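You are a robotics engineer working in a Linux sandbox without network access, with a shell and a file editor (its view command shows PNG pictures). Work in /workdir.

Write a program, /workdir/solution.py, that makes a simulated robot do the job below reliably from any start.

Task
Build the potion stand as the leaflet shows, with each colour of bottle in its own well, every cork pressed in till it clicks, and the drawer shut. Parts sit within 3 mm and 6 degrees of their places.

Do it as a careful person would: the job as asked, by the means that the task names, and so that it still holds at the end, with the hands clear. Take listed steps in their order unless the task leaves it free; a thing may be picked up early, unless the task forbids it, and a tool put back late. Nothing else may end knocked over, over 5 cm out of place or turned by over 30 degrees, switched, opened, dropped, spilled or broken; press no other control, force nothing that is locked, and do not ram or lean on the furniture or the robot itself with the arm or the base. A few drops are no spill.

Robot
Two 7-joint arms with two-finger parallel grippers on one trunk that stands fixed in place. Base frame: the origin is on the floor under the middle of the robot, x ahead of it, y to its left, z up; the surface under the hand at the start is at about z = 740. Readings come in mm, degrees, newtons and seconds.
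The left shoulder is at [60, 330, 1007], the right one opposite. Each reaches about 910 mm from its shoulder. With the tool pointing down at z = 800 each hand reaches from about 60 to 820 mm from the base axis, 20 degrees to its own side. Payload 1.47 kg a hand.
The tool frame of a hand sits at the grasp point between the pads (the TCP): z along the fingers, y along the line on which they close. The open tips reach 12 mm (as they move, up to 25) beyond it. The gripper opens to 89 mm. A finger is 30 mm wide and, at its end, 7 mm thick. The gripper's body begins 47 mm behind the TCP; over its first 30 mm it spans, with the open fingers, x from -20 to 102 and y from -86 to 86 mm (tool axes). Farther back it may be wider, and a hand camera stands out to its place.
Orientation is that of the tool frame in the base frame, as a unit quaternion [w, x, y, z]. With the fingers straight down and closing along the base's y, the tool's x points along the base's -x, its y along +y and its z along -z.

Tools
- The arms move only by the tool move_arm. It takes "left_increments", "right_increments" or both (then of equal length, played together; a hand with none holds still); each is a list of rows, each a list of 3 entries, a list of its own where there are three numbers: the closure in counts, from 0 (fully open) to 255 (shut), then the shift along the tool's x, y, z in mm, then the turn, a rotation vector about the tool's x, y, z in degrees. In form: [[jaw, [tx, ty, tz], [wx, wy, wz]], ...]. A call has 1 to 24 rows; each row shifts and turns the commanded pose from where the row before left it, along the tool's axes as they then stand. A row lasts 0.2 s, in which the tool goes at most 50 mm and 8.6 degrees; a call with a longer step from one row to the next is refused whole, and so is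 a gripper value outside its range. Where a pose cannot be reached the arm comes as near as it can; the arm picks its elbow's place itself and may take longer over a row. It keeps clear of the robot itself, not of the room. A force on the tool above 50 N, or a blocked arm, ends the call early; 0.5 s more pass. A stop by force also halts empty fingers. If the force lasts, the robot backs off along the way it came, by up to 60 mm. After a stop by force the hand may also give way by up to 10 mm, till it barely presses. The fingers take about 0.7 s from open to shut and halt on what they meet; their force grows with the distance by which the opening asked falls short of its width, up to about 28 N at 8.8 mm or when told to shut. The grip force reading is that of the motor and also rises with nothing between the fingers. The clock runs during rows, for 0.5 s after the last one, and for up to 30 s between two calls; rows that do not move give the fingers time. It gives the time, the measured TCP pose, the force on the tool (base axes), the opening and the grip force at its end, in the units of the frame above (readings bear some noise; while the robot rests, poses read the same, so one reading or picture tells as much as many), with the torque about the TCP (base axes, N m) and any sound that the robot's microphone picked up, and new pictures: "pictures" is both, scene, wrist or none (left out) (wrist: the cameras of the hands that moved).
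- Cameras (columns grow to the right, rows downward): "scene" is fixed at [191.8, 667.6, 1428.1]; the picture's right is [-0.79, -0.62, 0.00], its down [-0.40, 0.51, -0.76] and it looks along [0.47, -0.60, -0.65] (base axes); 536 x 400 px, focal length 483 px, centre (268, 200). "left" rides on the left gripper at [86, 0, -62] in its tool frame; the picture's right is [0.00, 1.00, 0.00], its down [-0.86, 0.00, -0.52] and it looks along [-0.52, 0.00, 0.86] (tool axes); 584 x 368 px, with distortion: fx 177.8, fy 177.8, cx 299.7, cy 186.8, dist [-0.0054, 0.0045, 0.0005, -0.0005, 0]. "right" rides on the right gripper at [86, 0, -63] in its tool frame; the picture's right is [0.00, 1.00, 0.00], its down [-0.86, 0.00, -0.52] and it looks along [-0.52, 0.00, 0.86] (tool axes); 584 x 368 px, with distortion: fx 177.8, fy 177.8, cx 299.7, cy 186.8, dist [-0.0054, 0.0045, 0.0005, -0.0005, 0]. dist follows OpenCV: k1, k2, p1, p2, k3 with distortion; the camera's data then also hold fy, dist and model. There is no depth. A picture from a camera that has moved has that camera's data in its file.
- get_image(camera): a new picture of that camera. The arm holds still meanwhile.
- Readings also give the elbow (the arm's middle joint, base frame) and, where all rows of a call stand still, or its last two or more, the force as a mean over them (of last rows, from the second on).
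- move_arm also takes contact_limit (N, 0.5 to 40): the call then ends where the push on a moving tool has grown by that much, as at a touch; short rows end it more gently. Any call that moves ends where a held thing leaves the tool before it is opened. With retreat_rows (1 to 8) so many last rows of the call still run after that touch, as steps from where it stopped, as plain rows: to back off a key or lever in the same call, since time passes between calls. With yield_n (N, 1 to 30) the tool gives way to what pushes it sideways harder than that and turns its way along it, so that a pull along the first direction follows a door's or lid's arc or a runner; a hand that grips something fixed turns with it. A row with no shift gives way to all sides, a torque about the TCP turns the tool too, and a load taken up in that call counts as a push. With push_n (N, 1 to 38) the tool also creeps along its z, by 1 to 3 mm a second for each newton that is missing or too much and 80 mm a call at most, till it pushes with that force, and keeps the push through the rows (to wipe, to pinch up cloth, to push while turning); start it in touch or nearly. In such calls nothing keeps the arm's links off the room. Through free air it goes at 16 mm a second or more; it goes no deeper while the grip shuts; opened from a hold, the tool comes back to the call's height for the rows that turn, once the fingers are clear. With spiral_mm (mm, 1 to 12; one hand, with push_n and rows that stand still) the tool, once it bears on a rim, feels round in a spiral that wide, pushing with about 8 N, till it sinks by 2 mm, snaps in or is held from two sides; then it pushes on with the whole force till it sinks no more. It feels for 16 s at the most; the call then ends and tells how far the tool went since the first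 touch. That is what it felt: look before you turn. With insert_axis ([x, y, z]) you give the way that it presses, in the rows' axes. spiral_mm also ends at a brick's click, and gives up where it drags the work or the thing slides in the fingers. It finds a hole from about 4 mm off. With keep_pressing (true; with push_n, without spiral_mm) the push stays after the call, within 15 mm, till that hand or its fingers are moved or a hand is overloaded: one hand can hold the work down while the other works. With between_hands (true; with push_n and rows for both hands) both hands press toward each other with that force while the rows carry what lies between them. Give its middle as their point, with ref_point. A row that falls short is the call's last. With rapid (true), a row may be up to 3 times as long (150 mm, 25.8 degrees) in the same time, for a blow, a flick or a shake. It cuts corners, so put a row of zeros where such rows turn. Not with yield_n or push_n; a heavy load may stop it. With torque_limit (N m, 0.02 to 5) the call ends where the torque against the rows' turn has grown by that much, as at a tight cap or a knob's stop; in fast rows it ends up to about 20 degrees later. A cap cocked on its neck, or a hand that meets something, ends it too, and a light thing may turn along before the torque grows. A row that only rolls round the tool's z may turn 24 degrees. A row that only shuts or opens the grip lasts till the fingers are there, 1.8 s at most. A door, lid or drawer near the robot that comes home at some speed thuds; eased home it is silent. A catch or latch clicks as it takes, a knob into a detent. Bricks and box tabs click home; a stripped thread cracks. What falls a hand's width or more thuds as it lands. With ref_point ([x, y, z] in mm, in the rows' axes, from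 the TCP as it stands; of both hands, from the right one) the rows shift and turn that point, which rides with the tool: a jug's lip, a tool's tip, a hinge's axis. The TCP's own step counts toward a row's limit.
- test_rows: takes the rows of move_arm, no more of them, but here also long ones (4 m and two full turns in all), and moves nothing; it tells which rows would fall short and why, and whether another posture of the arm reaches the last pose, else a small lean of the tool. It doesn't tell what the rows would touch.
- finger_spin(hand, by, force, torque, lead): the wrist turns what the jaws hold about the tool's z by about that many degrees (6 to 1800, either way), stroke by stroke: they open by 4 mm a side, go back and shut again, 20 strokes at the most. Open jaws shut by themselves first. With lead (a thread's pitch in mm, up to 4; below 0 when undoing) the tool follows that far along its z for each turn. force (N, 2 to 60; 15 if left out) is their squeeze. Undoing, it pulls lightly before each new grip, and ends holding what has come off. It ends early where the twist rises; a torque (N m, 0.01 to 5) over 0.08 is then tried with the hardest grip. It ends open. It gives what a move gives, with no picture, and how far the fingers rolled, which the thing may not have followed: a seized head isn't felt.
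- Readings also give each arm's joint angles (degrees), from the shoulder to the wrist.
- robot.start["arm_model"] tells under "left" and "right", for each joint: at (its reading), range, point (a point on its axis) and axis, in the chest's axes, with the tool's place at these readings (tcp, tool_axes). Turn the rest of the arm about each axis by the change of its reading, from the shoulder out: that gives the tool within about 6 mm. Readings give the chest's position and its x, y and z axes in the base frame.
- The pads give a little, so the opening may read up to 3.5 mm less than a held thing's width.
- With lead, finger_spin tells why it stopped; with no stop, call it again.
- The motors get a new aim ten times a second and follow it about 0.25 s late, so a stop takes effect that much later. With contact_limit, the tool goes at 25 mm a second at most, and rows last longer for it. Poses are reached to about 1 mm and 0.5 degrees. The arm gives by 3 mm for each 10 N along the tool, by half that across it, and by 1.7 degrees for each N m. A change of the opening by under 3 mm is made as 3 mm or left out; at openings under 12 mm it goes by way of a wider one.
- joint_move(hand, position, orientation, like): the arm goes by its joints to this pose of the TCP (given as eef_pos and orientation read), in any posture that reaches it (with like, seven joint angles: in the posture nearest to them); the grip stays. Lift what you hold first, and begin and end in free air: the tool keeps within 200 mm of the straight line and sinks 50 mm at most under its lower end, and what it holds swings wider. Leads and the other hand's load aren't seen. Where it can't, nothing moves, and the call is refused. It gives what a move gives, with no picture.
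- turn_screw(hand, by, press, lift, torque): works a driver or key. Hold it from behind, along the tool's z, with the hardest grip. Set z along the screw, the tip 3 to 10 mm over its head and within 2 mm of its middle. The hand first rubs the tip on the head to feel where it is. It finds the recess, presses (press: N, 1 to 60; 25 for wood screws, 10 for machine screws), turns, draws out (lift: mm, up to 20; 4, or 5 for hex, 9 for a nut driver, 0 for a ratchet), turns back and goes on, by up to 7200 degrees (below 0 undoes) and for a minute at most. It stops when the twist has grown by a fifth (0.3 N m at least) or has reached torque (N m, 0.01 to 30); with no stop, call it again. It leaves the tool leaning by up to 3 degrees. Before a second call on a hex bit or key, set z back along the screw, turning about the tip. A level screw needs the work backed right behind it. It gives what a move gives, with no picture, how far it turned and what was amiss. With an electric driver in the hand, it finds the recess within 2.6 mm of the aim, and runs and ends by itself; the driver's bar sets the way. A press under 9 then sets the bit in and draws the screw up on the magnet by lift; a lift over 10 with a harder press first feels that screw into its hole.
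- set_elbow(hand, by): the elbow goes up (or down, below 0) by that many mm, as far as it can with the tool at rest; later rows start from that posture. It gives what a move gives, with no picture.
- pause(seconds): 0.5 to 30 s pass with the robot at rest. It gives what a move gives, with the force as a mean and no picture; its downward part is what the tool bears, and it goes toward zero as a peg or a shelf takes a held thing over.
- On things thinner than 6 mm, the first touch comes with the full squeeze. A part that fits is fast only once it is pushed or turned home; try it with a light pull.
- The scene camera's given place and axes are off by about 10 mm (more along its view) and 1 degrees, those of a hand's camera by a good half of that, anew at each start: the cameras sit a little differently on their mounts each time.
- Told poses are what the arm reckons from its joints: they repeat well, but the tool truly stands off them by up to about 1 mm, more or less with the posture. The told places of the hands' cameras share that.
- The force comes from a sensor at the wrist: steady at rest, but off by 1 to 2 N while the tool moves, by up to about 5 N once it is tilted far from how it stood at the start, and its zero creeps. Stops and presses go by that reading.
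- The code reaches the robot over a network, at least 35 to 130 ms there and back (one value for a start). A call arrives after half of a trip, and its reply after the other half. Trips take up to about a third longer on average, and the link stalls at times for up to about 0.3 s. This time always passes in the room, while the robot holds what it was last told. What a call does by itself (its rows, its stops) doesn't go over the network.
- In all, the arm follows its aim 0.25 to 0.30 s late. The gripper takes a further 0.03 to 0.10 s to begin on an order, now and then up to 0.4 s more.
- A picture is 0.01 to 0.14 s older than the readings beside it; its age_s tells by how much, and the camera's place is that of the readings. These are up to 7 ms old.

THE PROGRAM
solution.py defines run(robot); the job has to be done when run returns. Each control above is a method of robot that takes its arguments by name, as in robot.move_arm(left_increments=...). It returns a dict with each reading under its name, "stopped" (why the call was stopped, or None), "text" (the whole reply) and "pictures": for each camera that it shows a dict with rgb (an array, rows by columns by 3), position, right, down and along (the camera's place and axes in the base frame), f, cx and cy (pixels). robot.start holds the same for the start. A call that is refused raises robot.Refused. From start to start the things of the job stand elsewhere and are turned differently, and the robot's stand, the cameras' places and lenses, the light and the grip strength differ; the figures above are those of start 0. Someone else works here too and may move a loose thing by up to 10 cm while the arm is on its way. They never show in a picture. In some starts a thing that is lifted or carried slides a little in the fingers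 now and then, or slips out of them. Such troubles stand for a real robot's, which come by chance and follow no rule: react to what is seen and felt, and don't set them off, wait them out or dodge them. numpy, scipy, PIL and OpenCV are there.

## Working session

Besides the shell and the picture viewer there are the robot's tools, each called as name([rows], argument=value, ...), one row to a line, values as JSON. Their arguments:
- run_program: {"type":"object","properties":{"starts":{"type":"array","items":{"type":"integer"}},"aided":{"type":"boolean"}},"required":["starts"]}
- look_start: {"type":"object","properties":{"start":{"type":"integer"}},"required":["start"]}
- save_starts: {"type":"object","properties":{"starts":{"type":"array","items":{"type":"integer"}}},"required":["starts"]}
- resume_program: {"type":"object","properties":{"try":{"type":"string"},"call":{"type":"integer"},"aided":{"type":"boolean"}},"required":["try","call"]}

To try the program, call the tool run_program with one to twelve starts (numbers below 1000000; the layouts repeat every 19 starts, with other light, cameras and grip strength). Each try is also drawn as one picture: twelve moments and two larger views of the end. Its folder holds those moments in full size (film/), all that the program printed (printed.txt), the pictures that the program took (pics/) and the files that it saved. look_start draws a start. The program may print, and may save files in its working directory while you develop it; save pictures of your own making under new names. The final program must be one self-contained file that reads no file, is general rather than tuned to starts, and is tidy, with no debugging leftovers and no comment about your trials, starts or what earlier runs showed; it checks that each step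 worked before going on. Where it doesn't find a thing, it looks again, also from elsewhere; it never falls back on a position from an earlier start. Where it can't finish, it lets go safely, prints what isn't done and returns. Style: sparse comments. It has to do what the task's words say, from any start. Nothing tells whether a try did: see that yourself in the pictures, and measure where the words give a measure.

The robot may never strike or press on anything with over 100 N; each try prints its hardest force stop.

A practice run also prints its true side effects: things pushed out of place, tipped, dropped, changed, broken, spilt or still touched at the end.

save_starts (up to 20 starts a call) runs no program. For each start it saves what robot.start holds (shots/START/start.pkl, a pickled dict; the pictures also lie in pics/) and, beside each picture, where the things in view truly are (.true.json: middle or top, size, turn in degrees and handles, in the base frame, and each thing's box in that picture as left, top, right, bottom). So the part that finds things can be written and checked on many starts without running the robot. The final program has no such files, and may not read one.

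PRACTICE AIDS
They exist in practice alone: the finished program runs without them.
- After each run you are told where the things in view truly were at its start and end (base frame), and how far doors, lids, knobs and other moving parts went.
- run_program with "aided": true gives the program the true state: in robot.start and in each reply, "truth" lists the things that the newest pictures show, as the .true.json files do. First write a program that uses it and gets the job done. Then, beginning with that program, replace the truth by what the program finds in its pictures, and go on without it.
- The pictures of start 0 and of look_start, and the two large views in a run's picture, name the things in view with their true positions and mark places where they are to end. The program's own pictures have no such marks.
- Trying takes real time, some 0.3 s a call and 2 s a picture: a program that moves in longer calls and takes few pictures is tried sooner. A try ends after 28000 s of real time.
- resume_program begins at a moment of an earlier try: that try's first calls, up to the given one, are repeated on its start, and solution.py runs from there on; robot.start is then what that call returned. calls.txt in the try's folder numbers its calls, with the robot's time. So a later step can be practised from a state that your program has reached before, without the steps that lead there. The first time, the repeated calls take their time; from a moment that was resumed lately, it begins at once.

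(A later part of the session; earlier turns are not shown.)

```bash
cd /workdir && cat src/10_kin.py src/20_shape.py src/30_view.py
```

```text
from contextlib import suppress
from functools import cache, cached_property
from itertools import islice, product

import cv2
import numpy as np
from scipy.spatial.transform import Rotation


# ---------------------------------------------------------------- frames

def turn(axis, degrees):
    v = np.eye(3)["xyz".index(axis)] if isinstance(axis, str) else np.asarray(axis, float)
    return Rotation.from_rotvec(v * np.radians(degrees)).as_matrix()


def frame(p=(0, 0, 0), R=None):
    T = np.eye(4)
    T[:3, 3] = p
    if R is not None:
        T[:3, :3] = R
    return T


def shift(x=0.0, y=0.0, z=0.0):
    return frame((x, y, z))


def spin(axis, degrees):
    return frame(R=turn(axis, degrees))


def inv(T):
    return frame(-T[:3, :3].T @ T[:3, 3], T[:3, :3].T)


def carry(T, P):
    return np.asarray(P, float) @ T[:3, :3].T + T[:3, 3]


def twist(x):
    return frame(x[:3], Rotation.from_rotvec(np.radians(x[3:6])).as_matrix())


def untwist(T):
    return np.r_[T[:3, 3], np.degrees(Rotation.from_matrix(T[:3, :3]).as_rotvec())]


def gap(A, B):
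    d = untwist(inv(A) @ B)
    return np.linalg.norm(d[:3]), np.linalg.norm(d[3:])


def blend(A, B, t):
    return A @ twist(untwist(inv(A) @ B) * t)


def unit(v):
    v = np.asarray(v, float)
    return v / np.maximum(np.linalg.norm(v, axis=-1, keepdims=True), 1e-9)


def yaw_of(T):
    return np.degrees(np.arctan2(T[1, 0], T[0, 0]))


def aim(heading=0.0, pitch=0.0, roll=0.0):
    """Tool pointing down, its camera looking along heading, the fingers swung forward by pitch."""
    return spin("z", heading) @ spin("y", -pitch) @ spin("x", roll) @ np.diag([-1.0, 1, -1, 1])


# ---------------------------------------------------------------- arm kinematics

class Chain:
    def __init__(self, start, side):
        m = start["arm_model"][side]
        chest = frame(start["chest position"], np.array(start["chest axes"]).T)
        self.zero = np.array(m["at"])
        self.low, self.high = np.array(m["range"]).T
        self.points = carry(chest, m["point"])
        self.axes = unit(np.array(m["axis"]) @ chest[:3, :3].T)
        self.tool = chest @ frame(m["tcp"], Rotation.from_matrix(np.array(m["tool_axes"]).T).as_matrix())
        self.cross = [np.cross(np.eye(3), a) for a in self.axes]

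    def forward(self, q):
        """Tool poses, joint points and joint axes for rows of joint angles."""
        angle = np.radians(np.atleast_2d(q) - self.zero)[..., None, None]
        R, p = np.eye(3)[None], np.zeros((len(angle), 3))
        points, axes = np.empty((2, len(angle), 7, 3))
        for j, K in enumerate(self.cross):
            points[:, j], axes[:, j] = R @ self.points[j] + p, R @ self.axes[j]
            R = R @ (np.eye(3) + np.sin(angle[:, j]) * K + (1 - np.cos(angle[:, j])) * (K @ K))
            p = points[:, j] - R @ self.points[j]
        T = np.tile(np.eye(4), (len(angle), 1, 1))
        T[:, :3, :3], T[:, :3, 3] = R @ self.tool[:3, :3], R @ self.tool[:3, 3] + p
        return T, points, axes

    def solve(self, goal, q, rounds=40, upright=0.0, margin=6.0):
        """Damped least squares from the seeds q; upright draws the elbow to the top."""
        q = np.array(np.atleast_2d(q), float)
        goal = np.broadcast_to(goal, (len(q), 4, 4))
        low, high = self.low + margin, self.high - margin
        for k in range(rounds + 1):
            T, points, axes = self.forward(q)
            spun = Rotation.from_matrix(goal[:, :3, :3] @ T[:, :3, :3].transpose(0, 2, 1)).as_rotvec()
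            e = np.c_[(goal[:, :3, 3] - T[:, :3, 3]) / 300, spun]
            miss = np.linalg.norm(e, axis=1)
            if k == rounds or (not upright and miss.max() < 1e-3):
                return q, miss < 4e-3
            J = np.concatenate([np.cross(axes, T[:, None, :3, 3] - points) / 300, axes], 2)
            e *= np.minimum(1, 0.5 / np.maximum(miss, 1e-9))[:, None]
            want = np.zeros_like(q)
            if k < rounds - 6:
                want[:, 2] = -upright * np.radians(q[:, 2])
            for _ in range(2):
                rest = e - np.einsum("nji,nj->ni", J, want)
                normal = J.transpose(0, 2, 1) @ J + (1e-4 + 0.02 * np.minimum(miss, 0.5))[:, None, None] * np.eye(6)
                step = want + (J @ np.linalg.solve(normal, rest[..., None]))[..., 0]
                stuck = ((q <= low) & (step < 0)) | ((q >= high) & (step > 0))
                if not stuck.any():
                    break
                J, want = J * ~stuck[..., None], want * ~stuck
            q = np.clip(q + np.degrees(step), low, high)

    def postures(self, goal):
        """Joint angles that reach goal, the most natural first."""
        d = goal[:3, 3] - 200 * goal[:3, 2] - self.points[0]
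        bearing = np.degrees(np.arctan2(d[1], d[0])) * self.axes[0, 2]
        seeds = [[bearing, 5, 0, 100, j5, j6, j7] for j7 in (-150, -50, 50, 150)
                 for j5, j6 in ((0, 80), (70, 70), (-70, 70), (0, -40))]
        q, ok = self.solve(goal, seeds, upright=0.5)
        q = q[ok]
        q = q[np.argsort(self.strain(q))]
        keep = [i for i in range(len(q)) if i == 0 or np.abs(q[:i] - q[i]).max(1).min() > 15]
        return q[keep]

    def strain(self, q):
        q = np.atleast_2d(q)
        near_limit = np.maximum(0, 20 - np.minimum(q - self.low, self.high - q)).sum(1)
        straight = np.maximum(0, 35 - q[:, 3]) + np.maximum(0, 20 - np.abs(q[:, 5]))
        return np.abs(q[:, 2]) / 30 + np.abs(q[:, 4]) / 120 + (near_limit + straight) / 15


# ---------------------------------------------------------------- solids

def box(x, y, z, T=np.eye(4)):
    """One oriented box as rows: three axes, the centre, the half sizes."""
    low, high = np.sort([x, y, z], axis=1).T
    return placed(np.vstack([np.eye(3), (low + high) / 2, (high - low) / 2])[None], T)


def placed(boxes, T):
    out = boxes.copy()
    out[:, :4] = boxes[:, :4] @ T[:3, :3].T
    out[:, 3] += T[:3, 3]
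    return out


def grown(boxes, by):
    out = boxes.copy()
    out[:, 4] = np.maximum(out[:, 4] + by, 0.05)
    return out


def joined(*boxes):
    return np.concatenate([np.zeros((0, 5, 3)), *boxes])


def drum(r, z, T=np.eye(4)):
    return joined(*[box((-r, r), (-0.41 * r, 0.41 * r), z, T @ spin("z", a)) for a in (0, 45, 90, 135)])


def corners(boxes):
    signs = np.array(list(product((-1, 1), repeat=3)))
    return (boxes[:, None, 3] + (signs * boxes[:, None, 4]) @ boxes[:, :3]).reshape(-1, 3)


def first_hit(origin, rays, boxes):
    """How far along each ray, in ray lengths, it enters the nearest box."""
    if not len(boxes):
        return np.full(len(rays), np.inf)
    o = np.einsum("mij,mj->im", boxes[:, :3], origin - boxes[:, 3])
    near, far = 0.0, np.inf
    for k in range(3):
        d = 1 / (rays @ boxes[:, k].T + 1e-12)
        middle, half = -o[k] * d, boxes[:, 4, k] * np.abs(d)
        near, far = np.maximum(near, middle - half), np.minimum(far, middle + half)
    return np.where(near < far, near, np.inf).min(1)


def point_gaps(P, boxes):
    d = np.abs(np.einsum("mij,nmj->nmi", boxes[:, :3], P[:, None] - boxes[:, 3])) - boxes[:, 4]
    return np.linalg.norm(np.maximum(d, 0), axis=2) + np.minimum(d.max(2), 0)


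def box_gap(A, B, enough=30.0):
    """The least distance between two sets of boxes along their separating axes."""
    if not len(A) or not len(B):
        return enough
    apart = np.linalg.norm(A[:, None, 3] - B[:, 3], axis=2)
    i, j = np.nonzero(apart - np.linalg.norm(A[:, 4], axis=1)[:, None] - np.linalg.norm(B[:, 4], axis=1) < enough)
    if not len(i):
        return enough
    a, b = A[i], B[j]
    skew = unit(np.cross(a[:, :3, None], b[:, None, :3]).reshape(-1, 9, 3))
    axes = np.concatenate([a[:, :3], b[:, :3], skew], 1)
    reach = sum((np.abs(axes @ s[:, :3].transpose(0, 2, 1)) * s[:, None, 4]).sum(2) for s in (a, b))
    gaps = np.abs(np.einsum("nki,ni->nk", axes, a[:, 3] - b[:, 3])) - reach
    return min(enough, np.where(np.linalg.norm(axes, axis=2) > 0.5, gaps, -1e9).max(1).min())


def rectangle(x, y):
    return [(x[0], y[0]), (x[1], y[0]), (x[1], y[1]), (x[0], y[1])]


def circle(x, y, r, n=24):
    return [(x + r * np.cos(a), y + r * np.sin(a)) for a in np.arange(n) * 2 * np.pi / n]


class Shape:
    """Edge samples for the cameras, and boxes for occlusion and clearance.

    A sample holds a point, its step along the edge and the normals of the two faces that meet there.
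    Its style: drawn as an outline only; brighter than what lies behind; first face brighter than the second.
    """

    def __init__(self, *boxes):
        self.samples, self.styles, self.boxes = np.zeros((0, 4, 3)), np.zeros((0, 3)), joined(*boxes)

    def edge(self, a, b, n1, n2, style=(0, 0, 0), T=np.eye(4), pitch=3.0):
        a, b = np.asarray(a, float), np.asarray(b, float)
        n = max(1, int(np.linalg.norm(b - a) / pitch + 0.3))
        rows = np.array([[a + (b - a) * (i + 0.5) / n, (b - a) / n, n1, n2] for i in range(n)]) @ T[:3, :3].T
        rows[:, 0] += T[:3, 3]
        self.samples = np.concatenate([self.samples, rows])
        self.styles = np.concatenate([self.styles, np.tile(style, (n, 1))])

    def rim(self, outline, z, up=1, style=(0, 0, 0), T=np.eye(4)):
        """A loop of edges round a face; anticlockwise for a solid, clockwise for a hole."""
        for a, b in zip(outline, outline[1:] + outline[:1]):
            self.edge((*a, z), (*b, z), (0, 0, up), unit((b[1] - a[1], a[0] - b[0], 0)), style, T)

    def prism(self, outline, z, style=(0, 0, 0), T=np.eye(4)):
        self.rim(outline, z[0], -1, style, T)
        self.rim(outline, z[1], 1, style, T)
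        for a, b, c in zip(outline[-1:] + outline[:-1], outline, outline[1:] + outline[:1]):
            n1, n2 = unit((b[1] - a[1], a[0] - b[0], 0)), unit((c[1] - b[1], b[0] - c[0], 0))
            if np.cross(n1, n2)[2] > 0.5:
                self.edge((*b, z[0]), (*b, z[1]), n1, n2, (0, style[1], 0), T)

    def lathe(self, profile, marks=(), T=np.eye(4), n=24):
        """A solid of revolution from (radius, height) pairs; marks are painted rings."""
        profile = np.array(profile, float)
        slope = np.diff(profile, axis=0)
        normals = unit(np.c_[slope[:, 1], -slope[:, 0]])
        half = np.pi / n

        def at(rz, a):
            return rz[0] * np.cos(a), rz[0] * np.sin(a), rz[1]

        for a in np.arange(n) * 2 * half:
            for p, q, m in zip(profile, profile[1:], normals):
                if abs(m[0]) > 0.3:
                    self.edge(at(p, a), at(q, a), at(m, a - half), at(m, a + half), (1, 0, 0), T)
            rings = list(zip(profile[1:], normals, normals[1:])) + [(p, (1, 0), (1, 0)) for p in marks]
            for p, m1, m2 in rings:
                smooth = 0.7 < np.dot(m1, m2) < 1
                chord = (p[0] / np.cos(half), p[1])
                self.edge(at(chord, a - half), at(chord, a + half), at(m1, a), at(m2, a), (smooth, 0, 0), T)


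def compound(parts):
    """One rigid shape out of (shape, pose) pairs."""
    s = Shape(*[placed(shape.boxes, T) for shape, T in parts])
    s.samples = np.concatenate([shape.samples @ T[:3, :3].T + np.outer((1, 0, 0, 0), T[:3, 3]) for shape, T in parts])
    s.styles = np.concatenate([shape.styles for shape, _ in parts])
    return s


# ---------------------------------------------------------------- pictures

class Unknown:
    """A small rigid motion to be estimated, with the spread expected of it."""

    def __init__(self, spread):
        self.x, self.spread = np.zeros(6), np.array(spread, float)


class Lens:
    """A camera at a place: what it would show, without a picture."""

    def __init__(self, picture, told, mount, blockers, wobble=(0.6, 0.12)):
        self.told, self.mount, self.blockers = told, mount, blockers
        self.wobble = Unknown(np.repeat(wobble, 3))
        self.focal = np.array([picture["f"], picture.get("fy", picture["f"])])
        self.centre = np.array([picture["cx"], picture["cy"]])
        self.dist = np.array(picture.get("dist", np.zeros(5)), float)
        self.size = np.array(picture["rgb"].shape[1::-1])

    @property
    def pose(self):
        return self.told @ twist(self.mount.x) @ twist(self.wobble.x)

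    def pixels(self, C):
        """Pixels of points given in the camera's frame."""
        z = np.maximum(C[..., 2], 1.0)
        x, y = np.clip(C[..., 0] / z, -2.5, 2.5), np.clip(C[..., 1] / z, -2.5, 2.5)
        k1, k2, p1, p2, k3 = self.dist
        r = x * x + y * y
        g = 1 + r * (k1 + r * (k2 + r * k3))
        bent = [x * g + 2 * p1 * x * y + p2 * (r + 2 * x * x), y * g + p1 * (r + 2 * y * y) + 2 * p2 * x * y]
        return np.stack(bent, -1) * self.focal + self.centre

    def project(self, P):
        return self.pixels(carry(inv(self.pose), P))

    def rays(self, uv):
        """Rays of unit depth through pixels, in the base frame."""
        K = np.array([[self.focal[0], 0, self.centre[0]], [0, self.focal[1], self.centre[1]], [0, 0, 1]])
        xy = cv2.undistortPoints(np.float64(uv).reshape(-1, 1, 2), K, self.dist)[:, 0]
        return np.c_[xy, np.ones(len(xy))] @ self.pose[:3, :3].T

    def shows(self, P, boxes=joined(), border=3):
        T = self.pose
        C = carry(inv(T), P)
        uv = self.pixels(C)
        ok = (C[:, 2] > 20) & (uv > border).all(1) & (uv < self.size - 1 - border).all(1)
        ok[ok] = first_hit(T[:3, 3], P[ok] - T[:3, 3], joined(self.blockers, boxes)) > 1
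        return ok

    def outline(self, shape, T, others=joined(), most=None):
        """The edges of a shape that this view shows: points, pixels, normals, brighter side, lengths."""
        eye = self.pose[:3, 3]
        sight = unit(carry(inv(T), eye) - shape.samples[:, 0])
        first, second = np.einsum("nki,ni->kn", shape.samples[:, 2:], sight) > 0
        pick = np.nonzero((first ^ second) | (first & (shape.styles[:, 0] == 0)))[0]
        if most and len(pick) > most:
            pick = pick[np.linspace(0, len(pick) - 1, most).astype(int)]
        boxes = joined(placed(grown(shape.boxes, -0.5), T), others)
        pick = pick[self.shows(carry(T, shape.samples[pick, 0]), boxes)]
        P, step, n1, n2 = (shape.samples[pick] @ T[:3, :3].T).transpose(1, 0, 2)
        P = P + T[:3, 3]
        across = unit(np.cross(step, P - eye))
        uv, along, aside = self.project(np.array([P, P + step * 0.1, P + across * 0.1]))
        along = (along - uv) * 10
        normal = unit(along[:, ::-1] * (1, -1))
        across *= np.sign(((aside - uv) * normal).sum(1))[:, None]
        brighter = np.where((first ^ second)[pick], -shape.styles[pick, 1] * np.sign((across * (n1 + n2)).sum(1)),
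                            shape.styles[pick, 2] * np.sign((across * (n1 - n2)).sum(1)))
        return P, uv, normal, brighter, np.minimum(np.linalg.norm(along, axis=1) / 3, 1)


def camera_pose(picture):
    axes = np.array([picture[k] for k in ("right", "down", "along")]).T
    return frame(picture["position"], Rotation.from_matrix(axes).as_matrix())


class View(Lens):
    def __init__(self, picture, mount, blockers, wobble=(0.6, 0.12)):
        super().__init__(picture, camera_pose(picture), mount, blockers, wobble)
        rgb = np.float32(picture["rgb"])
        self.image = cv2.GaussianBlur(rgb, (0, 0), 0.6)
        grain = np.median(np.abs(self.image - cv2.GaussianBlur(rgb, (0, 0), 1.5)))
        self.faint = 1.0 + 2.5 * grain

    def edges(self, uv, normal, brighter, reach):
        """Offsets along the normals to the nearest clear edges, and their strengths from 0 to 1."""
        s = np.arange(-np.ceil(reach) - 1, np.ceil(reach) + 1.1, 0.5)
        line = uv[:, None] + normal[:, None] * s[:, None]
        along = (normal[:, ::-1] * (1, -1))[:, None]
        profile = sum(cv2.remap(self.image, np.float32(line + k * along), None, cv2.INTER_CUBIC,
                                borderMode=cv2.BORDER_REPLICATE) for k in (-0.8, 0, 0.8)) / 3
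        slope = profile[:, 2:] - profile[:, :-2]
        g = np.linalg.norm(slope, axis=2) * (slope.sum(2) * brighter[:, None] >= 0)
        left, middle, right, s = g[:, :-2], g[:, 1:-1], g[:, 2:], s[2:-2]
        peak = (middle >= left) & (middle > right)
        merit = peak * np.sqrt(np.maximum(middle - self.faint, 0)) * np.exp(-(s / reach) ** 2)
        best = np.arange(len(uv)), merit.argmax(1)
        a, b, c = left[best], middle[best], right[best]
        offset = s[best[1]] + np.clip(0.25 * (a - c) / np.minimum(a - 2 * b + c, -1e-6), -0.3, 0.3)
        return offset, (merit[best] > 0) * np.clip((b / self.faint - 1) / 2, 0, 1)

    @cached_property
    def nearness(self):
        """For eight directions, how near each pixel is to an edge of that direction."""
        image = cv2.GaussianBlur(self.image, (0, 0), 0.6)
        gx, gy = (cv2.Sobel(image, cv2.CV_32F, *d, scale=1 / 8) for d in ((1, 0), (0, 1)))
        xx, yy, xy = (gx * gx).sum(2), (gy * gy).sum(2), (gx * gy).sum(2)
        g, angle = np.sqrt(np.hypot(xx - yy, 2 * xy)), np.arctan2(2 * xy, xx - yy) / 2
        v, u = np.float32(np.indices(g.shape))
        ridge = np.all([g >= cv2.remap(g, u + k * np.cos(angle), v + k * np.sin(angle), cv2.INTER_LINEAR)
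                        for k in (-1, 1)], 0)
        g = ridge * np.maximum(g - 0.7 * self.faint, 0)
        g = g / (g + 0.5 * self.faint + 0.02 * image.mean(2))
        maps = np.float32([g * np.clip((np.abs(np.cos(angle - a)) - 0.85) / 0.11, 0, 1)
                           for a in np.arange(8) * np.pi / 8])
        for k in range(4):
            kernel = cv2.getStructuringElement(cv2.MORPH_RECT if k % 2 else cv2.MORPH_CROSS, (3, 3))
            maps = np.maximum(maps, [cv2.dilate(m, kernel) * (4 - k) / (5 - k) for m in maps])
        return cv2.GaussianBlur(np.vstack(maps - 0.4 * maps.mean(0)), (0, 0), 0.6).reshape(maps.shape)

    def match(self, P, normal, weight):
        """Edge scores of many placings P[k] of the same outline."""
        u, v = np.clip(np.rint(self.project(P)), 0, self.size - 1).astype(int).transpose(2, 0, 1)
        direction = np.rint(np.arctan2(normal[:, 1], normal[:, 0]) * 8 / np.pi).astype(int) % 8
        return self.nearness[direction, v, u] @ weight


# ---------------------------------------------------------------- fitting shapes to pictures

class Fit(Unknown):
    """A shape near a pose; spread holds in the anchor's frame. Only the listed views count, if any."""

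    def __init__(self, shape, pose, spread, anchor=None, views=None):
        super().__init__(spread)
        self.shape, self.guess, self.views = shape, pose, views
        self.anchor = frame(pose[:3, 3]) if anchor is None else anchor
        self.support = self.seen = 0.0

    @property
    def pose(self):
        return self.anchor @ twist(self.x) @ inv(self.anchor) @ self.guess

    def boxes(self):
        return placed(grown(self.shape.boxes, 0.6), self.pose)

    def scatter(self, views, others=joined(), rounds=5, count=300):
        """Random search for the start of the fit."""
        rng = np.random.default_rng(0)
        width = self.spread.copy()
        for _ in range(rounds):
            X = self.x + rng.normal(size=(count, 6)) * width * (np.arange(count) > 0)[:, None]
            R = self.anchor[:3, :3] @ Rotation.from_rotvec(np.radians(X[:, 3:])).as_matrix()
            score, total = -0.004 * ((X / self.spread) ** 2).sum(1), 1e-9
            matches = np.zeros(count)
            for view in self.views or views:
                P, _, normal, _, weight = view.outline(self.shape, self.pose, others, 250)
                P = carry(inv(self.anchor @ twist(self.x)), P)
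                matches += view.match(P @ R.transpose(0, 2, 1) + carry(self.anchor, X[:, None, :3]), normal, weight)
                total += weight.sum()
            elite = X[np.argsort(-score - matches / total)[:count // 15]]
            self.x, width = elite[0], 0.75 * elite.std(0) + 0.2 * width


class Problem:
    """Fits seen in views. Unknown are the fits, the wobble of views that aren't steady and, if asked, the mounts."""

    def __init__(self, views, fits, others=joined(), mounts=False, steady=False):
        self.views, self.fits, self.others = views, fits, others
        cameras = [v.wobble for v in views if not steady] + [v.mount for v in views if mounts]
        self.unknowns = list(dict.fromkeys(fits + cameras))
        self.columns = {u: slice(6 * i, 6 * i + 6) for i, u in enumerate(self.unknowns)}
        self.prior = np.concatenate([u.spread for u in self.unknowns]) ** -2.0

    def equations(self):
        for view, (i, fit) in product(self.views, enumerate(self.fits)):
            if fit.views and view not in fit.views:
                continue
            around = joined(self.others, *[f.boxes() for f in self.fits if f is not fit])
            P, uv, normal, brighter, length = view.outline(fit.shape, fit.pose, around)
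            if not len(P):
                continue
            pull = ((view.project(P + 0.1 * np.eye(3)[:, None]) - uv) * normal).sum(2).T * 10
            J = np.zeros((len(P), len(self.prior)))
            for unknown, T, sign in ((fit, fit.anchor @ twist(fit.x), 1), (view.wobble, view.pose, -1),
                                     (view.mount, view.pose, -1)):
                if unknown in self.columns:
                    lever = np.radians(np.cross(P - T[:3, 3], pull))
                    J[:, self.columns[unknown]] = sign * np.c_[pull @ T[:3, :3], lever @ T[:3, :3]]
            yield view, (uv, normal, brighter), J, length, np.full(len(P), i)

    def solve(self, reaches=(3, 2, 1.5, 1.2)):
        """Robust least squares on the edges. Each fit learns how much of it was seen, and how well it agrees."""
        for reach in reaches:
            rows = [(*view.edges(*marks, reach), *rest) for view, marks, *rest in self.equations()]
            if not rows:
                return
            offset, strength, J, length, owner = map(np.concatenate, zip(*rows))
            x = np.concatenate([u.x for u in self.unknowns])
            step = np.zeros(len(x))
            for scale in (1.0, 0.6, 0.4, 0.35):
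                weight = 4 * strength * length / (1 + ((offset - J @ step) / (scale * reach)) ** 2) ** 2
                normal = J.T @ (J * weight[:, None]) + np.diag(self.prior)
                step = np.linalg.solve(normal, J.T @ (weight * offset) - self.prior * x)
            for u in self.unknowns:
                u.x = u.x + step[self.columns[u]]
        agree = np.minimum(2 * strength, 1) * np.exp(-((offset - J @ step) / 0.8) ** 2)
        for i, fit in enumerate(self.fits):
            fit.seen = length[owner == i].sum()
            fit.support = (agree * length)[owner == i].sum() / (fit.seen + 2)

    def doubt(self, joints):
        """How uncertain the views leave the first fit's place, at the worst of these (point, other fit) pairs."""
        normal = np.diag(self.prior) + sum(J.T @ (J * length[:, None]) for _, _, J, length, _ in self.equations())
        covariance, worst = np.linalg.inv(normal), 0.0
        for p, other in joints:
            A = np.zeros((3, len(normal)))
            for fit, sign in (self.fits[0], 1), (other, -1):
                R, lever = fit.anchor[:3, :3], p - fit.anchor[:3, 3]
                A[:, self.columns[fit]] = sign * np.c_[R, np.radians(np.cross(R.T, lever)).T]
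            worst = max(worst, np.trace(A @ covariance @ A.T))
        return np.sqrt(worst)
```

```bash
cd /workdir && cat src/40_kit.py src/50_hand.py src/60_world.py
```

```text
# ---------------------------------------------------------------- the kit and the gripper, in mm
# Each part's frame is upright as in the finished stand: x to the back, y to the left.

XZ = frame(R=[[1, 0, 0], [0, 0, -1], [0, 1, 0]])
YZ = frame(R=[[0, 0, 1], [1, 0, 0], [0, 1, 0]])
HOLE = (0, 1, 1)
MAT_THICKNESS = 6.0
MAT_SPAN = (-200, 320), (-360, 360)
BASE_THICKNESS = 13.6


def span(middle, half):
    return middle - half, middle + half


def make_board():
    """The mat with the leaflet and the holders; the origin is on the mat, under the base's place."""
    leaflet = shift(122.2, 0, 5.3) @ spin("y", 30)
    s = Shape(box((0, 4), span(0, 210), (-3, 296), leaflet), box((122, 300), span(0, 210), (0, 4)))
    s.rim(rectangle((-198.6, 318.5), span(0, 358.7)), 0)
    s.rim(rectangle(span(0, 210), (0, 294))[::-1], 0, -1, T=leaflet @ YZ)
    for y in (-135, 135):
        s.prism(rectangle(span(30, 56.2), span(y, 9.2)), (0, 19.5))
        s.boxes = joined(s.boxes, box(span(30, 56.2), span(y, 9.2), (0, 19.5)))
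    for x, y in ((-145, 80), (-145, 140), (-152, 245), (-145, 300), (-90, 290)):
        s.rim(rectangle(span(x, 11), span(y, 11)), 6, 1, HOLE)
        s.rim(rectangle(span(x, 5), span(y, 5))[::-1], 6, 1, HOLE)
        walls = [box((5, 11), span(0, 11), (0, 6), shift(x, y) @ spin("z", a)) for a in range(0, 360, 90)]
        s.boxes = joined(s.boxes, *walls)
    for k in (-1, 1):
        rails = [box(span(x, 25), span(45 * k - 260, 5), (0, 13)) for x in (-145, -70)]
        s.boxes = joined(s.boxes, *rails, box(span(80, 8), span(36 * k - 255, 7), (0, 10)))
    return s


def make_base():
    s = Shape(box(span(0, 60), span(0, 85), (-BASE_THICKNESS, 0)), box((-3.5, 1), span(0, 50), (0, 8)))
    s.prism(rectangle(span(0, 60), span(0, 85)), (-13.3, 0), (0, -1, 0))
    for y, x in product((-62, 62), (span(-30, 7.35), span(32, 13.3))):
        s.rim(rectangle(x, span(y, 3.3))[::-1], 0, 1, HOLE)
    return s


def make_side():
    blocks = [((-50, 50), (0, 34)), ((-37, -23), (-7.5, 5)), ((19, 45), (-7.5, 5)), ((-35, -21), (0, 46)),
              ((-6, 50), (0, 74)), ((7, 21), (0, 86)), ((35, 50), (0, 148)), ((35, 41), (0, 160)),
              ((44, 50), (0, 160))]
    s = Shape(*[box(x, (-3, 3), z) for x, z in blocks])
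    s.prism([(-49.8, 0), (-36.9, 0), (-36.9, -7.5), (-23.1, -7.5), (-23.1, 0), (19, 0), (19, -7.5), (45, -7.5),
             (45, 0), (49.8, 0), (49.8, 159.9), (44.4, 159.9), (44.4, 147.8), (40.6, 147.8), (40.6, 159.9),
             (35.2, 159.9), (35.2, 73.8), (20.8, 73.8), (20.8, 85.8), (7.2, 85.8), (7.2, 73.8), (-5.7, 73.8),
             (-5.7, 33.7), (-21.2, 33.7), (-21.2, 45.8), (-34.8, 45.8), (-34.8, 33.7), (-49.8, 33.7)],
            (-2.85, 2.85), T=XZ)
    return s


def make_shelf(wells):
    s = Shape(box(span(0, 19), span(0, 75), (0, 10)))
    s.prism(rectangle(span(0, 19.1), span(0, 75)), (0.6, 10), (0, 0, 1))
    for y in (-62, 62):
        s.rim(rectangle(span(0, 7.2), span(y, 3.15))[::-1], 10, 1, HOLE)
    for y in wells:
        s.rim(circle(0, y, 12.42)[::-1], 10, 1, HOLE)
    return s


def make_sign():
    blocks = [((-75, 75), (10, 26)), ((-58, 58), (0, 26)), ((-75, -66), (0, 26)), ((66, 75), (0, 26)),
              ((-34, 34), (0, 34.5)), ((-14, 14), (0, 39.5))]
    s = Shape(*[box((-1.5, 1.5), y, z) for y, z in blocks])
    notches = [p for y in (-62, 62) for p in ((y - 3.4, 0), (y - 3.4, 9.9), (y + 3.4, 9.9), (y + 3.4, 0))]
    arch = [(y, np.sqrt(108 ** 2 - y * y) - 67.8) for y in np.linspace(53.6, -53.6, 13)]
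    s.prism([(-74.9, 0), *notches, (74.9, 0), (74.9, 26), *arch, (-74.9, 26)], (-1.5, 1.5), T=YZ)
    return s


def make_drawer():
    x, y, z, knob = span(0, 23), span(0, 58.3), (0, 32), shift(-23, 0, 16.2) @ spin("y", -90)
    walls = [b for k in (-1, 1) for b in (box(span(21 * k, 2), y, z), box(x, span(56.3 * k, 2), z))]
    s = Shape(box(x, y, (0, 3)), *walls, drum(5.7, (5.6, 13.7), knob))
    s.prism(rectangle(span(0, 22.9), span(0, 58.15)), (0, 31.7))
    s.rim(rectangle(span(0, 19.05), span(0, 54.3))[::-1], 31.7, 1, (0, 0, 1))
    s.lathe([(0, 5.6), (6.15, 5.6), (6.15, 13.7), (0, 13.7)], T=knob, n=16)
    return s


def make_bottle():
    s = Shape(drum(11.2, (0, 28)), drum(9.3, (0, 32)), drum(7.1, (0, 45.5)))
    s.lathe([(0, 0.6), (11.6, 0.6), (11.6, 26.9), (10.85, 30.1), (7.6, 34.7), (7.6, 45.5), (4.75, 45.5),
             (4.75, 45.4)], [(11.6, 16.2), (11.6, 21.7)])
    return s


def make_cork():
    s = Shape(drum(7.0, (0, 12.6)), drum(4.4, (-8.2, 1)))
    s.lathe([(0, -8.2), (3.5, -8.2), (4.6, -6.7), (4.6, 0), (7.3, 0), (7.3, 12.5), (0, 12.5)])
    return s


BOARD, BASE, SIDE, SIGN = make_board(), make_base(), make_side(), make_sign()
DRAWER, BOTTLE, CORK = make_drawer(), make_bottle(), make_cork()
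LOWER_SHELF, UPPER_SHELF = make_shelf((-36, 0, 36)), make_shelf((-20, 20))


def tip_reach(opening):
    return np.sqrt(55 ** 2 - (opening / 2 - 9) ** 2) - 30.04


def finger_edges(opening):
    s = Shape()
    for k in (-1, 1):
        T = shift(0, k * opening / 2, tip_reach(opening)) @ np.diag([1.0, k, 1, 1])
        dark = (1, -1, 0)
        s.edge((15.15, 2.5, -2.03), (15.15, 5, -2.03), (1, 0, 0), (0, 0, 1), dark, T, 0.6)
        if opening > 30:
            s.edge((-15.3, 0.23, -38), (-15.3, 0.23, -5), (0, -1, 0), (-1, 0, 0), dark, T)
            s.edge((-10, 0.18, -1.07), (10, 0.18, -1.07), (0, -1, 0), (0, 0, 1), dark, T)
        else:
            s.edge((7.94, 9, -11.9), (7.94, 11.5, -11.9), (1, 0, 0), (0, 0, 1), dark, T, 0.6)
        if opening < 60:
            s.edge((17.75, 6.02, -12), (17.75, 6.02, -4), (1, 0, 0), (0, 1, 0), dark, T, 2)
            s.edge((10.66, 12.5, -36), (10.66, 12.5, -18), (1, 0, 0), (0, 1, 0), dark, T, 2)
    return s


def finger_boxes(opening, narrowest=None):
    """The fingers and their links, swept from one opening to a narrower one."""
    narrowest = opening if narrowest is None else narrowest
    a, b = narrowest / 2, opening / 2
    near, far = sorted((tip_reach(opening), tip_reach(narrowest)))
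    return joined(*[box(span(0, x), (k * inner, k * outer), (near - back, far - front)) for k in (-1, 1)
                    for x, inner, outer, back, front in ((15.3, a, b + 7, 45, 0), (11, a, b + 13, 45, 12),
                                                         (19, a, b + 27, 65, 38), (19, a, min(b + 52, 86), 100, 56))])


PALM = joined(box(span(0, 29), span(0, 52), (-95, -42)), box(span(0, 38), span(0, 46), (-185, -95)))
WRIST = joined(PALM, box(span(0, 40), span(0, 40), (-290, -185)), box((-58, -30), span(0, 16), (-117, -78)),
               box((70, 111), span(0, 17), (-97, -59)), box((35, 85), span(0, 12), (-122, -85)))


# ---------------------------------------------------------------- the hands

class Trouble(Exception):
    """A step didn't work; it may be tried again."""


class Dropped(Trouble):
    pass


class Hand:
    def __init__(self, robot, side):
        self.robot, self.side, self.chain = robot, side, Chain(robot.start, side)
        self.mount = Unknown([7, 7, 7, 0.7, 0.7, 0.7])
        self.jaw, self.load, self.grip, self.width, self.stance = 0, None, None, 0.0, None
        self.white = None
        self.read(robot.start)
        self.aimed, self.picture = self.pose, robot.start["pictures"][side]
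        self.camera = inv(self.pose) @ camera_pose(self.picture)

    def read(self, reply):
        w, x, y, z = reply[self.side + "_orientation"]
        self.pose = frame(reply[self.side + "_eef_pos"], Rotation.from_quat([x, y, z, w]).as_matrix())
        self.q = np.array(reply[self.side + "_joint angles"], float)
        self.force = np.array(reply[self.side + "_wrist_force"], float)
        self.opening = reply[self.side + "_opening"]
        self.stopped, self.text = reply["stopped"], reply["text"]
        if self.load:
            if self.opening < max(self.width - 4.5, 0.3 * self.width):
                thing = self.let_go()
                thing.lost = True
                raise Dropped(f"the {thing.name} slipped out of the {self.side} hand")
            self.load.pose = self.pose @ self.grip

    def call(self, tool, **arguments):
        try:
            self.read(getattr(self.robot, tool)(**arguments))
        except self.robot.Refused as refusal:
            raise Trouble(f"{tool} was refused: {refusal}") from None

    def take(self, thing):
        self.load, self.grip, self.width = thing, inv(self.pose) @ thing.pose, self.opening

    def let_go(self):
        thing, self.load = self.load, None
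        return thing

    def rows(self, steps, **options):
        rows = [[self.jaw, s[:3].tolist(), s[3:].tolist()] for s in steps]
        self.call("move_arm", **{self.side + "_increments": rows}, **options)

    def line(self, goal, pace=30.0, **options):
        """Straight to a pose; False if something stopped the hand."""
        start = self.aimed
        distance, angle = gap(start, goal)
        n = int(max(distance / pace, angle / 7)) + 1
        poses = [blend(start, goal, i / n) for i in range(n + 1)]
        steps = [untwist(inv(a) @ b) for a, b in zip(poses, poses[1:])]
        for i in range(0, n, 24):
            self.aimed = poses[min(n, i + 24)]
            self.rows(steps[i:i + 24], **options)
            if self.stopped:
                way = goal[:3, 3] - start[:3, 3]
                self.aimed = blend(start, goal, (self.pose[:3, 3] - start[:3, 3]) @ way / (way @ way + 1e-9))
                break
        self.aimed = blend(self.aimed, self.pose, 1 if max(gap(self.aimed, self.pose)) > 4 else 0.2)
        return not self.stopped

    def go(self, goal, pace=30.0, **options):
        if not self.line(goal, pace, **options) or max(gap(self.pose, goal)) > 5:
            raise Trouble(f"the {self.side} hand didn't get to its place ({self.stopped or 'out of reach'})")

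    def swing(self, goal, q):
        x, y, z, w = Rotation.from_matrix(goal[:3, :3]).as_quat().tolist()
        self.call("joint_move", hand=self.side, position=goal[:3, 3].tolist(), orientation=[w, x, y, z],
                  like=q.tolist())
        self.aimed = self.pose if self.stopped else goal
        if self.stopped:
            raise Trouble(f"the {self.side} arm was stopped on its way ({self.stopped})")
        self.rest()

    def rest(self):
        self.call("pause", seconds=0.5)

    def open(self, opening):
        jaw = int(np.clip(round((88.9 - opening) / 0.3505), 0, 255)) if opening else 255
        if jaw != self.jaw:
            self.jaw = jaw
            self.rows([np.zeros(6)])

    def boxes(self, opening=None, narrowest=None):
        return joined(finger_boxes(self.opening if opening is None else opening, narrowest), grown(WRIST, 3))

    def loaded(self):
        return joined(self.boxes(), *([placed(self.load.shape.boxes, self.grip)] if self.load else []))

    def links(self, q):
        """Centres and radii of balls that cover the arm, for rows of joint angles."""
        _, P, axes = self.chain.forward(q)
        balls = [(P[:, 0] + (P[:, 2] - P[:, 0]) * t, 75) for t in (0.4, 0.7, 1)]
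        balls += [(P[:, 3] + (P[:, 4] - P[:, 3]) * t, 85 - 25 * t) for t in np.linspace(0, 1, 6)]
        balls += [(P[:, 4] + axes[:, 5] * k, 55) for k in (-45, 45)]
        return np.stack([c for c, _ in balls], 1), np.array([r for _, r in balls])

    def solid(self, q=None):
        """The whole arm as boxes in the base frame."""
        centres, radii = self.links(self.q if q is None else q)
        balls = [box(*[span(v, 0.8 * r) for v in c]) for c, r in zip(centres[0], radii)]
        return joined(placed(self.boxes(), self.pose if q is None else self.chain.forward(q)[0][0]), *balls)

    def own_blockers(self, pose):
        return placed(joined(grown(finger_boxes(self.opening), 1.2), PALM), pose)


# ---------------------------------------------------------------- the work place, and moving about in it

UP = np.array([0.0, 0.0, 1.0])
LIFTS = ((0, 0, 0), (0, 0, 50), (0, 0, 110), (-70, 0, 60), (-40, 0, 180), (-110, 0, 250))


def moved(T, by):
    return frame(by) @ T


def patch(x, y, step, z=0.0):
    """A level grid of points."""
    lines = [np.linspace(a, b, int((b - a) / step) + 1) for a, b in (x, y)]
    return np.stack(np.meshgrid(*lines, [z], indexing="ij"), -1).reshape(-1, 3)


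class Thing:
    """A part; its seat is its pose in the finished stand, where it mates with its hosts over some depth."""

    def __init__(self, name, shape, tint=None, seat=np.eye(4), hosts=(), depth=0.0):
        self.name, self.shape, self.tint = name, shape, tint
        self.seat, self.hosts, self.depth = seat, hosts, depth
        self.pose, self.lost, self.placed, self.done = None, True, False, False

    def boxes(self):
        return placed(self.shape.boxes, self.pose)


class World:
    def __init__(self, robot):
        self.robot = robot
        self.left, self.right = self.hands = Hand(robot, "left"), Hand(robot, "right")
        self.board = Thing("board", BOARD)
        self.things = [self.board]

    def other(self, hand):
        return self.right if hand is self.left else self.left

    def height(self, p):
        """The height of the mat or the table under a point."""
        x, y, _ = carry(inv(self.board.pose), p)
        (x0, x1), (y0, y1) = MAT_SPAN
        return self.board.pose[2, 3] - (0 if x0 < x < x1 and y0 < y < y1 else MAT_THICKNESS)

    def solids(self, ignore=()):
        return joined(*[t.boxes() for t in self.things if not t.lost and t not in ignore])

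    def obstacles(self, ignore=()):
        ground = joined(box(*MAT_SPAN, (-50, 0)), box(span(0, 1500), span(0, 1500), (-300, -MAT_THICKNESS)))
        feet = [box(span(x, 72), span(y, 72), (z - 300, z + 70)) for x, y, z in (h.chain.points[0] for h in self.hands)]
        return joined(self.solids(ignore), placed(ground, self.board.pose), *feet)

    @staticmethod
    def clearance(hand, q, boxes, obstacles, poses=None):
        """The least gap between obstacles and an arm that carries these boxes through rows of joint angles."""
        poses = hand.chain.forward(q)[0] if poses is None else poses
        centres, radii = hand.links(q)
        arm = (point_gaps(centres[:, 4:].reshape(-1, 3), obstacles).min(1).reshape(len(centres), -1) - radii[4:]).min()
        return min(arm - 8, box_gap(joined(*[placed(boxes, T) for T in poses]), obstacles))

    @staticmethod
    def straight(hand, q, start, goal, boxes, obstacles, margin):
        """The joint angles at the end of a straight move, or None if it is blocked or out of reach."""
        distance, angle = gap(start, goal)
        poses = np.array([blend(start, goal, t) for t in np.linspace(0, 1, int(max(distance / 12, angle / 5)) + 2)])
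        Q, ok = hand.chain.solve(poses, np.tile(q, (len(poses), 1)), margin=4)
        smooth = ok.all() and np.abs(np.diff(Q, axis=0)).max() < 14 and hand.chain.strain(Q).max() < 6
        return Q[-1] if smooth and World.clearance(hand, Q, boxes, obstacles, poses) >= margin else None

    def swings(self, hand, q0, q1, boxes, obstacles):
        """The stops of a clear move by the joints, or None."""
        Q = np.linspace(q0, q1, int(np.abs(q1 - q0).max() / 3) + 2)
        poses = hand.chain.forward(Q)[0]
        if self.clearance(hand, Q, boxes, obstacles, poses) < 18:
            return None
        for n in (1, 2, 3, 4):
            cuts = np.linspace(0, len(Q) - 1, n + 1).astype(int)
            legs = [poses[a:b + 1, :3, 3] for a, b in zip(cuts, cuts[1:])]
            if all(np.linalg.norm(p - np.linspace(p[0], p[-1], len(p)), axis=1).max() < 130
                   and p[:, 2].min() > min(p[0, 2], p[-1, 2]) - 25 for p in legs):
                return [(poses[i], Q[i]) for i in cuts[1:]]
        return None

    def route(self, hand, goal, q):
        """Legs to a pose: straight ones have no joint angles."""
        boxes = hand.loaded()
        obstacles = joined(self.obstacles([hand.load]), grown(self.other(hand).solid(), 4))
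        ends = [(hand.pose, hand.q), (goal, q)]
        margins = [min(4, self.clearance(hand, at, boxes, obstacles, [T]) - 0.5) for T, at in ends]
        if gap(hand.pose, goal)[0] < 150 and np.abs(q - hand.q).max() < 30:
            if self.straight(hand, hand.q, hand.pose, goal, boxes, obstacles, min(margins)) is not None:
                return [(goal, None)]

        @cache
        def raised(end, lift):
            T, at = ends[end]
            return self.straight(hand, at, T, moved(T, lift), boxes, obstacles, margins[end]) if any(lift) else at

        for detour, (a, b) in product((0, 120, 240), sorted(product(LIFTS, LIFTS), key=lambda p: np.abs(p).sum())):
            stops = [raised(0, a), raised(1, b)]
            if stops[0] is None or stops[1] is None:
                continue
            if detour:
                middle = np.mean(stops, axis=0)
                high, ok = hand.chain.solve(moved(hand.chain.forward(middle)[0][0], (-detour / 4, 0, detour)), middle)
                stops.insert(1, high[0])
            legs = [self.swings(hand, p, r, boxes, obstacles) for p, r in zip(stops, stops[1:])]
            if None not in legs:
                legs = sum(legs, [])
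                legs[-1] = moved(goal, b), stops[-1]
                return [(moved(hand.pose, a), None)] * any(a) + legs + [(goal, None)] * any(b)
        return None

    def travel(self, hand, goal, q=None, may_park=True):
        for q in hand.chain.postures(goal)[:3] if q is None else [q]:
            legs = self.route(hand, goal, q)
            if legs is None and may_park:
                self.park(self.other(hand))
                legs = self.route(hand, goal, q)
            if legs is not None:
                for pose, at in legs:
                    hand.go(pose) if at is None else hand.swing(pose, at)
                return
        raise Trouble(f"no clear way for the {hand.side} hand")

    def make_room(self, hand, q):
        """Parks the other arm if it is near this one at any of these rows of joint angles."""
        other = self.other(hand)
        if self.clearance(hand, np.array(q), hand.loaded(), other.solid()) < 12:
            self.park(other)

    def park(self, hand):
        x, y, z = hand.chain.points[0]
        pose = shift(x + 260, y * 1.2, z + 60) @ aim(-np.sign(y) * 30)
        if gap(hand.pose, pose)[0] > 10:
            self.travel(hand, pose, may_park=False)

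    def lens(self, hand, pose, other_q=None):
        blockers = joined(hand.own_blockers(pose), self.other(hand).solid(other_q))
        return Lens(hand.picture, pose @ hand.camera, hand.mount, blockers)

    def look(self, hand):
        picture = self.robot.get_image(camera=hand.side)["pictures"][hand.side]
        view = View(picture, hand.mount, joined(hand.own_blockers(hand.pose), grown(self.other(hand).solid(), 1)))
        P = carry(self.board.pose, patch((-190, 110), span(0, 350), 20))
        u, v = np.rint(view.project(P[view.shows(P + UP, self.solids())])).astype(int).T
        if hand.white is None or len(u) > 150:
            hand.white = np.median(view.image[v, u] if len(u) > 20 else view.image.reshape(-1, 3), 0)
        view.white = hand.white
        return view

    def reachable(self, hand, pose, margin=20.0, obstacles=None):
        """Joint angles for an empty hand at a pose, clear of everything; else None."""
        obstacles = self.obstacles() if obstacles is None else obstacles
        if box_gap(placed(hand.boxes(), pose), obstacles) >= margin:
            for q in hand.chain.postures(pose)[:3]:
                if hand.chain.strain(q) < 4 and self.clearance(hand, q, hand.boxes(), obstacles) >= margin:
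                    return q
        return None

    @staticmethod
    def viewpoints(hand, point, obstacles, margin):
        """Poses within reach from which a hand's camera has a point in the free part of its picture."""
        poses = [frame(point) @ aim(heading, slope) @ spin("z", roll) @ shift(z=-distance) @ spin("y", aside)
                 @ frame(-hand.camera[:3, 3]) for heading, slope, roll, distance, aside in
                 product(range(0, 360, 24), (35, 55, 72), (0, 90, 180, 270), (140, 185, 250), (0, 22))]
        return [T for T in poses if 280 < np.linalg.norm(carry(T, (0, 0, -279)) - hand.chain.points[0]) < 690
                and T[2, 2] < -0.2 and box_gap(placed(hand.boxes(), T), obstacles, margin) >= margin]

    def survey(self, points, times=2.0):
        """Yields views from above till each of these points on the table has been seen well enough."""
        low, high = points.min(0), points.max(0)
        places = patch((low[0] - 40, high[0]), (low[1], high[1]), 75, self.board.pose[2, 3])
        options = []
        for hand, p, height, swung in product(self.hands, places, (150, 215), (-60, 0, 60)):
            x, y, _ = p - hand.chain.points[0]
            pose = frame(p + height * UP) @ aim(np.degrees(np.arctan2(y, x)) + swung, -8)
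            if 280 < np.hypot(x, y) < 720 and box_gap(placed(hand.boxes(), pose), self.solids()) > 20:
                lens = Lens(hand.picture, pose @ hand.camera, hand.mount, hand.own_blockers(pose))
                eye = lens.pose[:3, 3]
                near = np.clip((400 - np.linalg.norm(points - eye, axis=1)) / 160, 0, 1)
                near[near > 0] *= lens.shows(points[near > 0] + 8 * UP, self.solids(), 12)
                options.append((hand, pose, eye, near))
        need, hand = np.full(len(points), times), None

        def gain(option):
            return np.minimum(option[3], need).mean() * (1 if option[0] is hand else 0.6)

        while options and need.mean() > 0.03 * times:
            options.sort(key=gain)
            if gain(options[-1]) < 0.012:
                break
            mover, pose, eye, near = options.pop()
            q = self.reachable(mover, pose)
            if q is not None:
                if hand not in (None, mover):
                    self.park(hand)
                hand = mover
                with suppress(Trouble):
                    self.travel(hand, pose, q)
                    need = np.maximum(need - near, 0)
                    options = [o for o in options if np.linalg.norm(o[2] - eye) > 70]
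                    yield self.look(hand)
```

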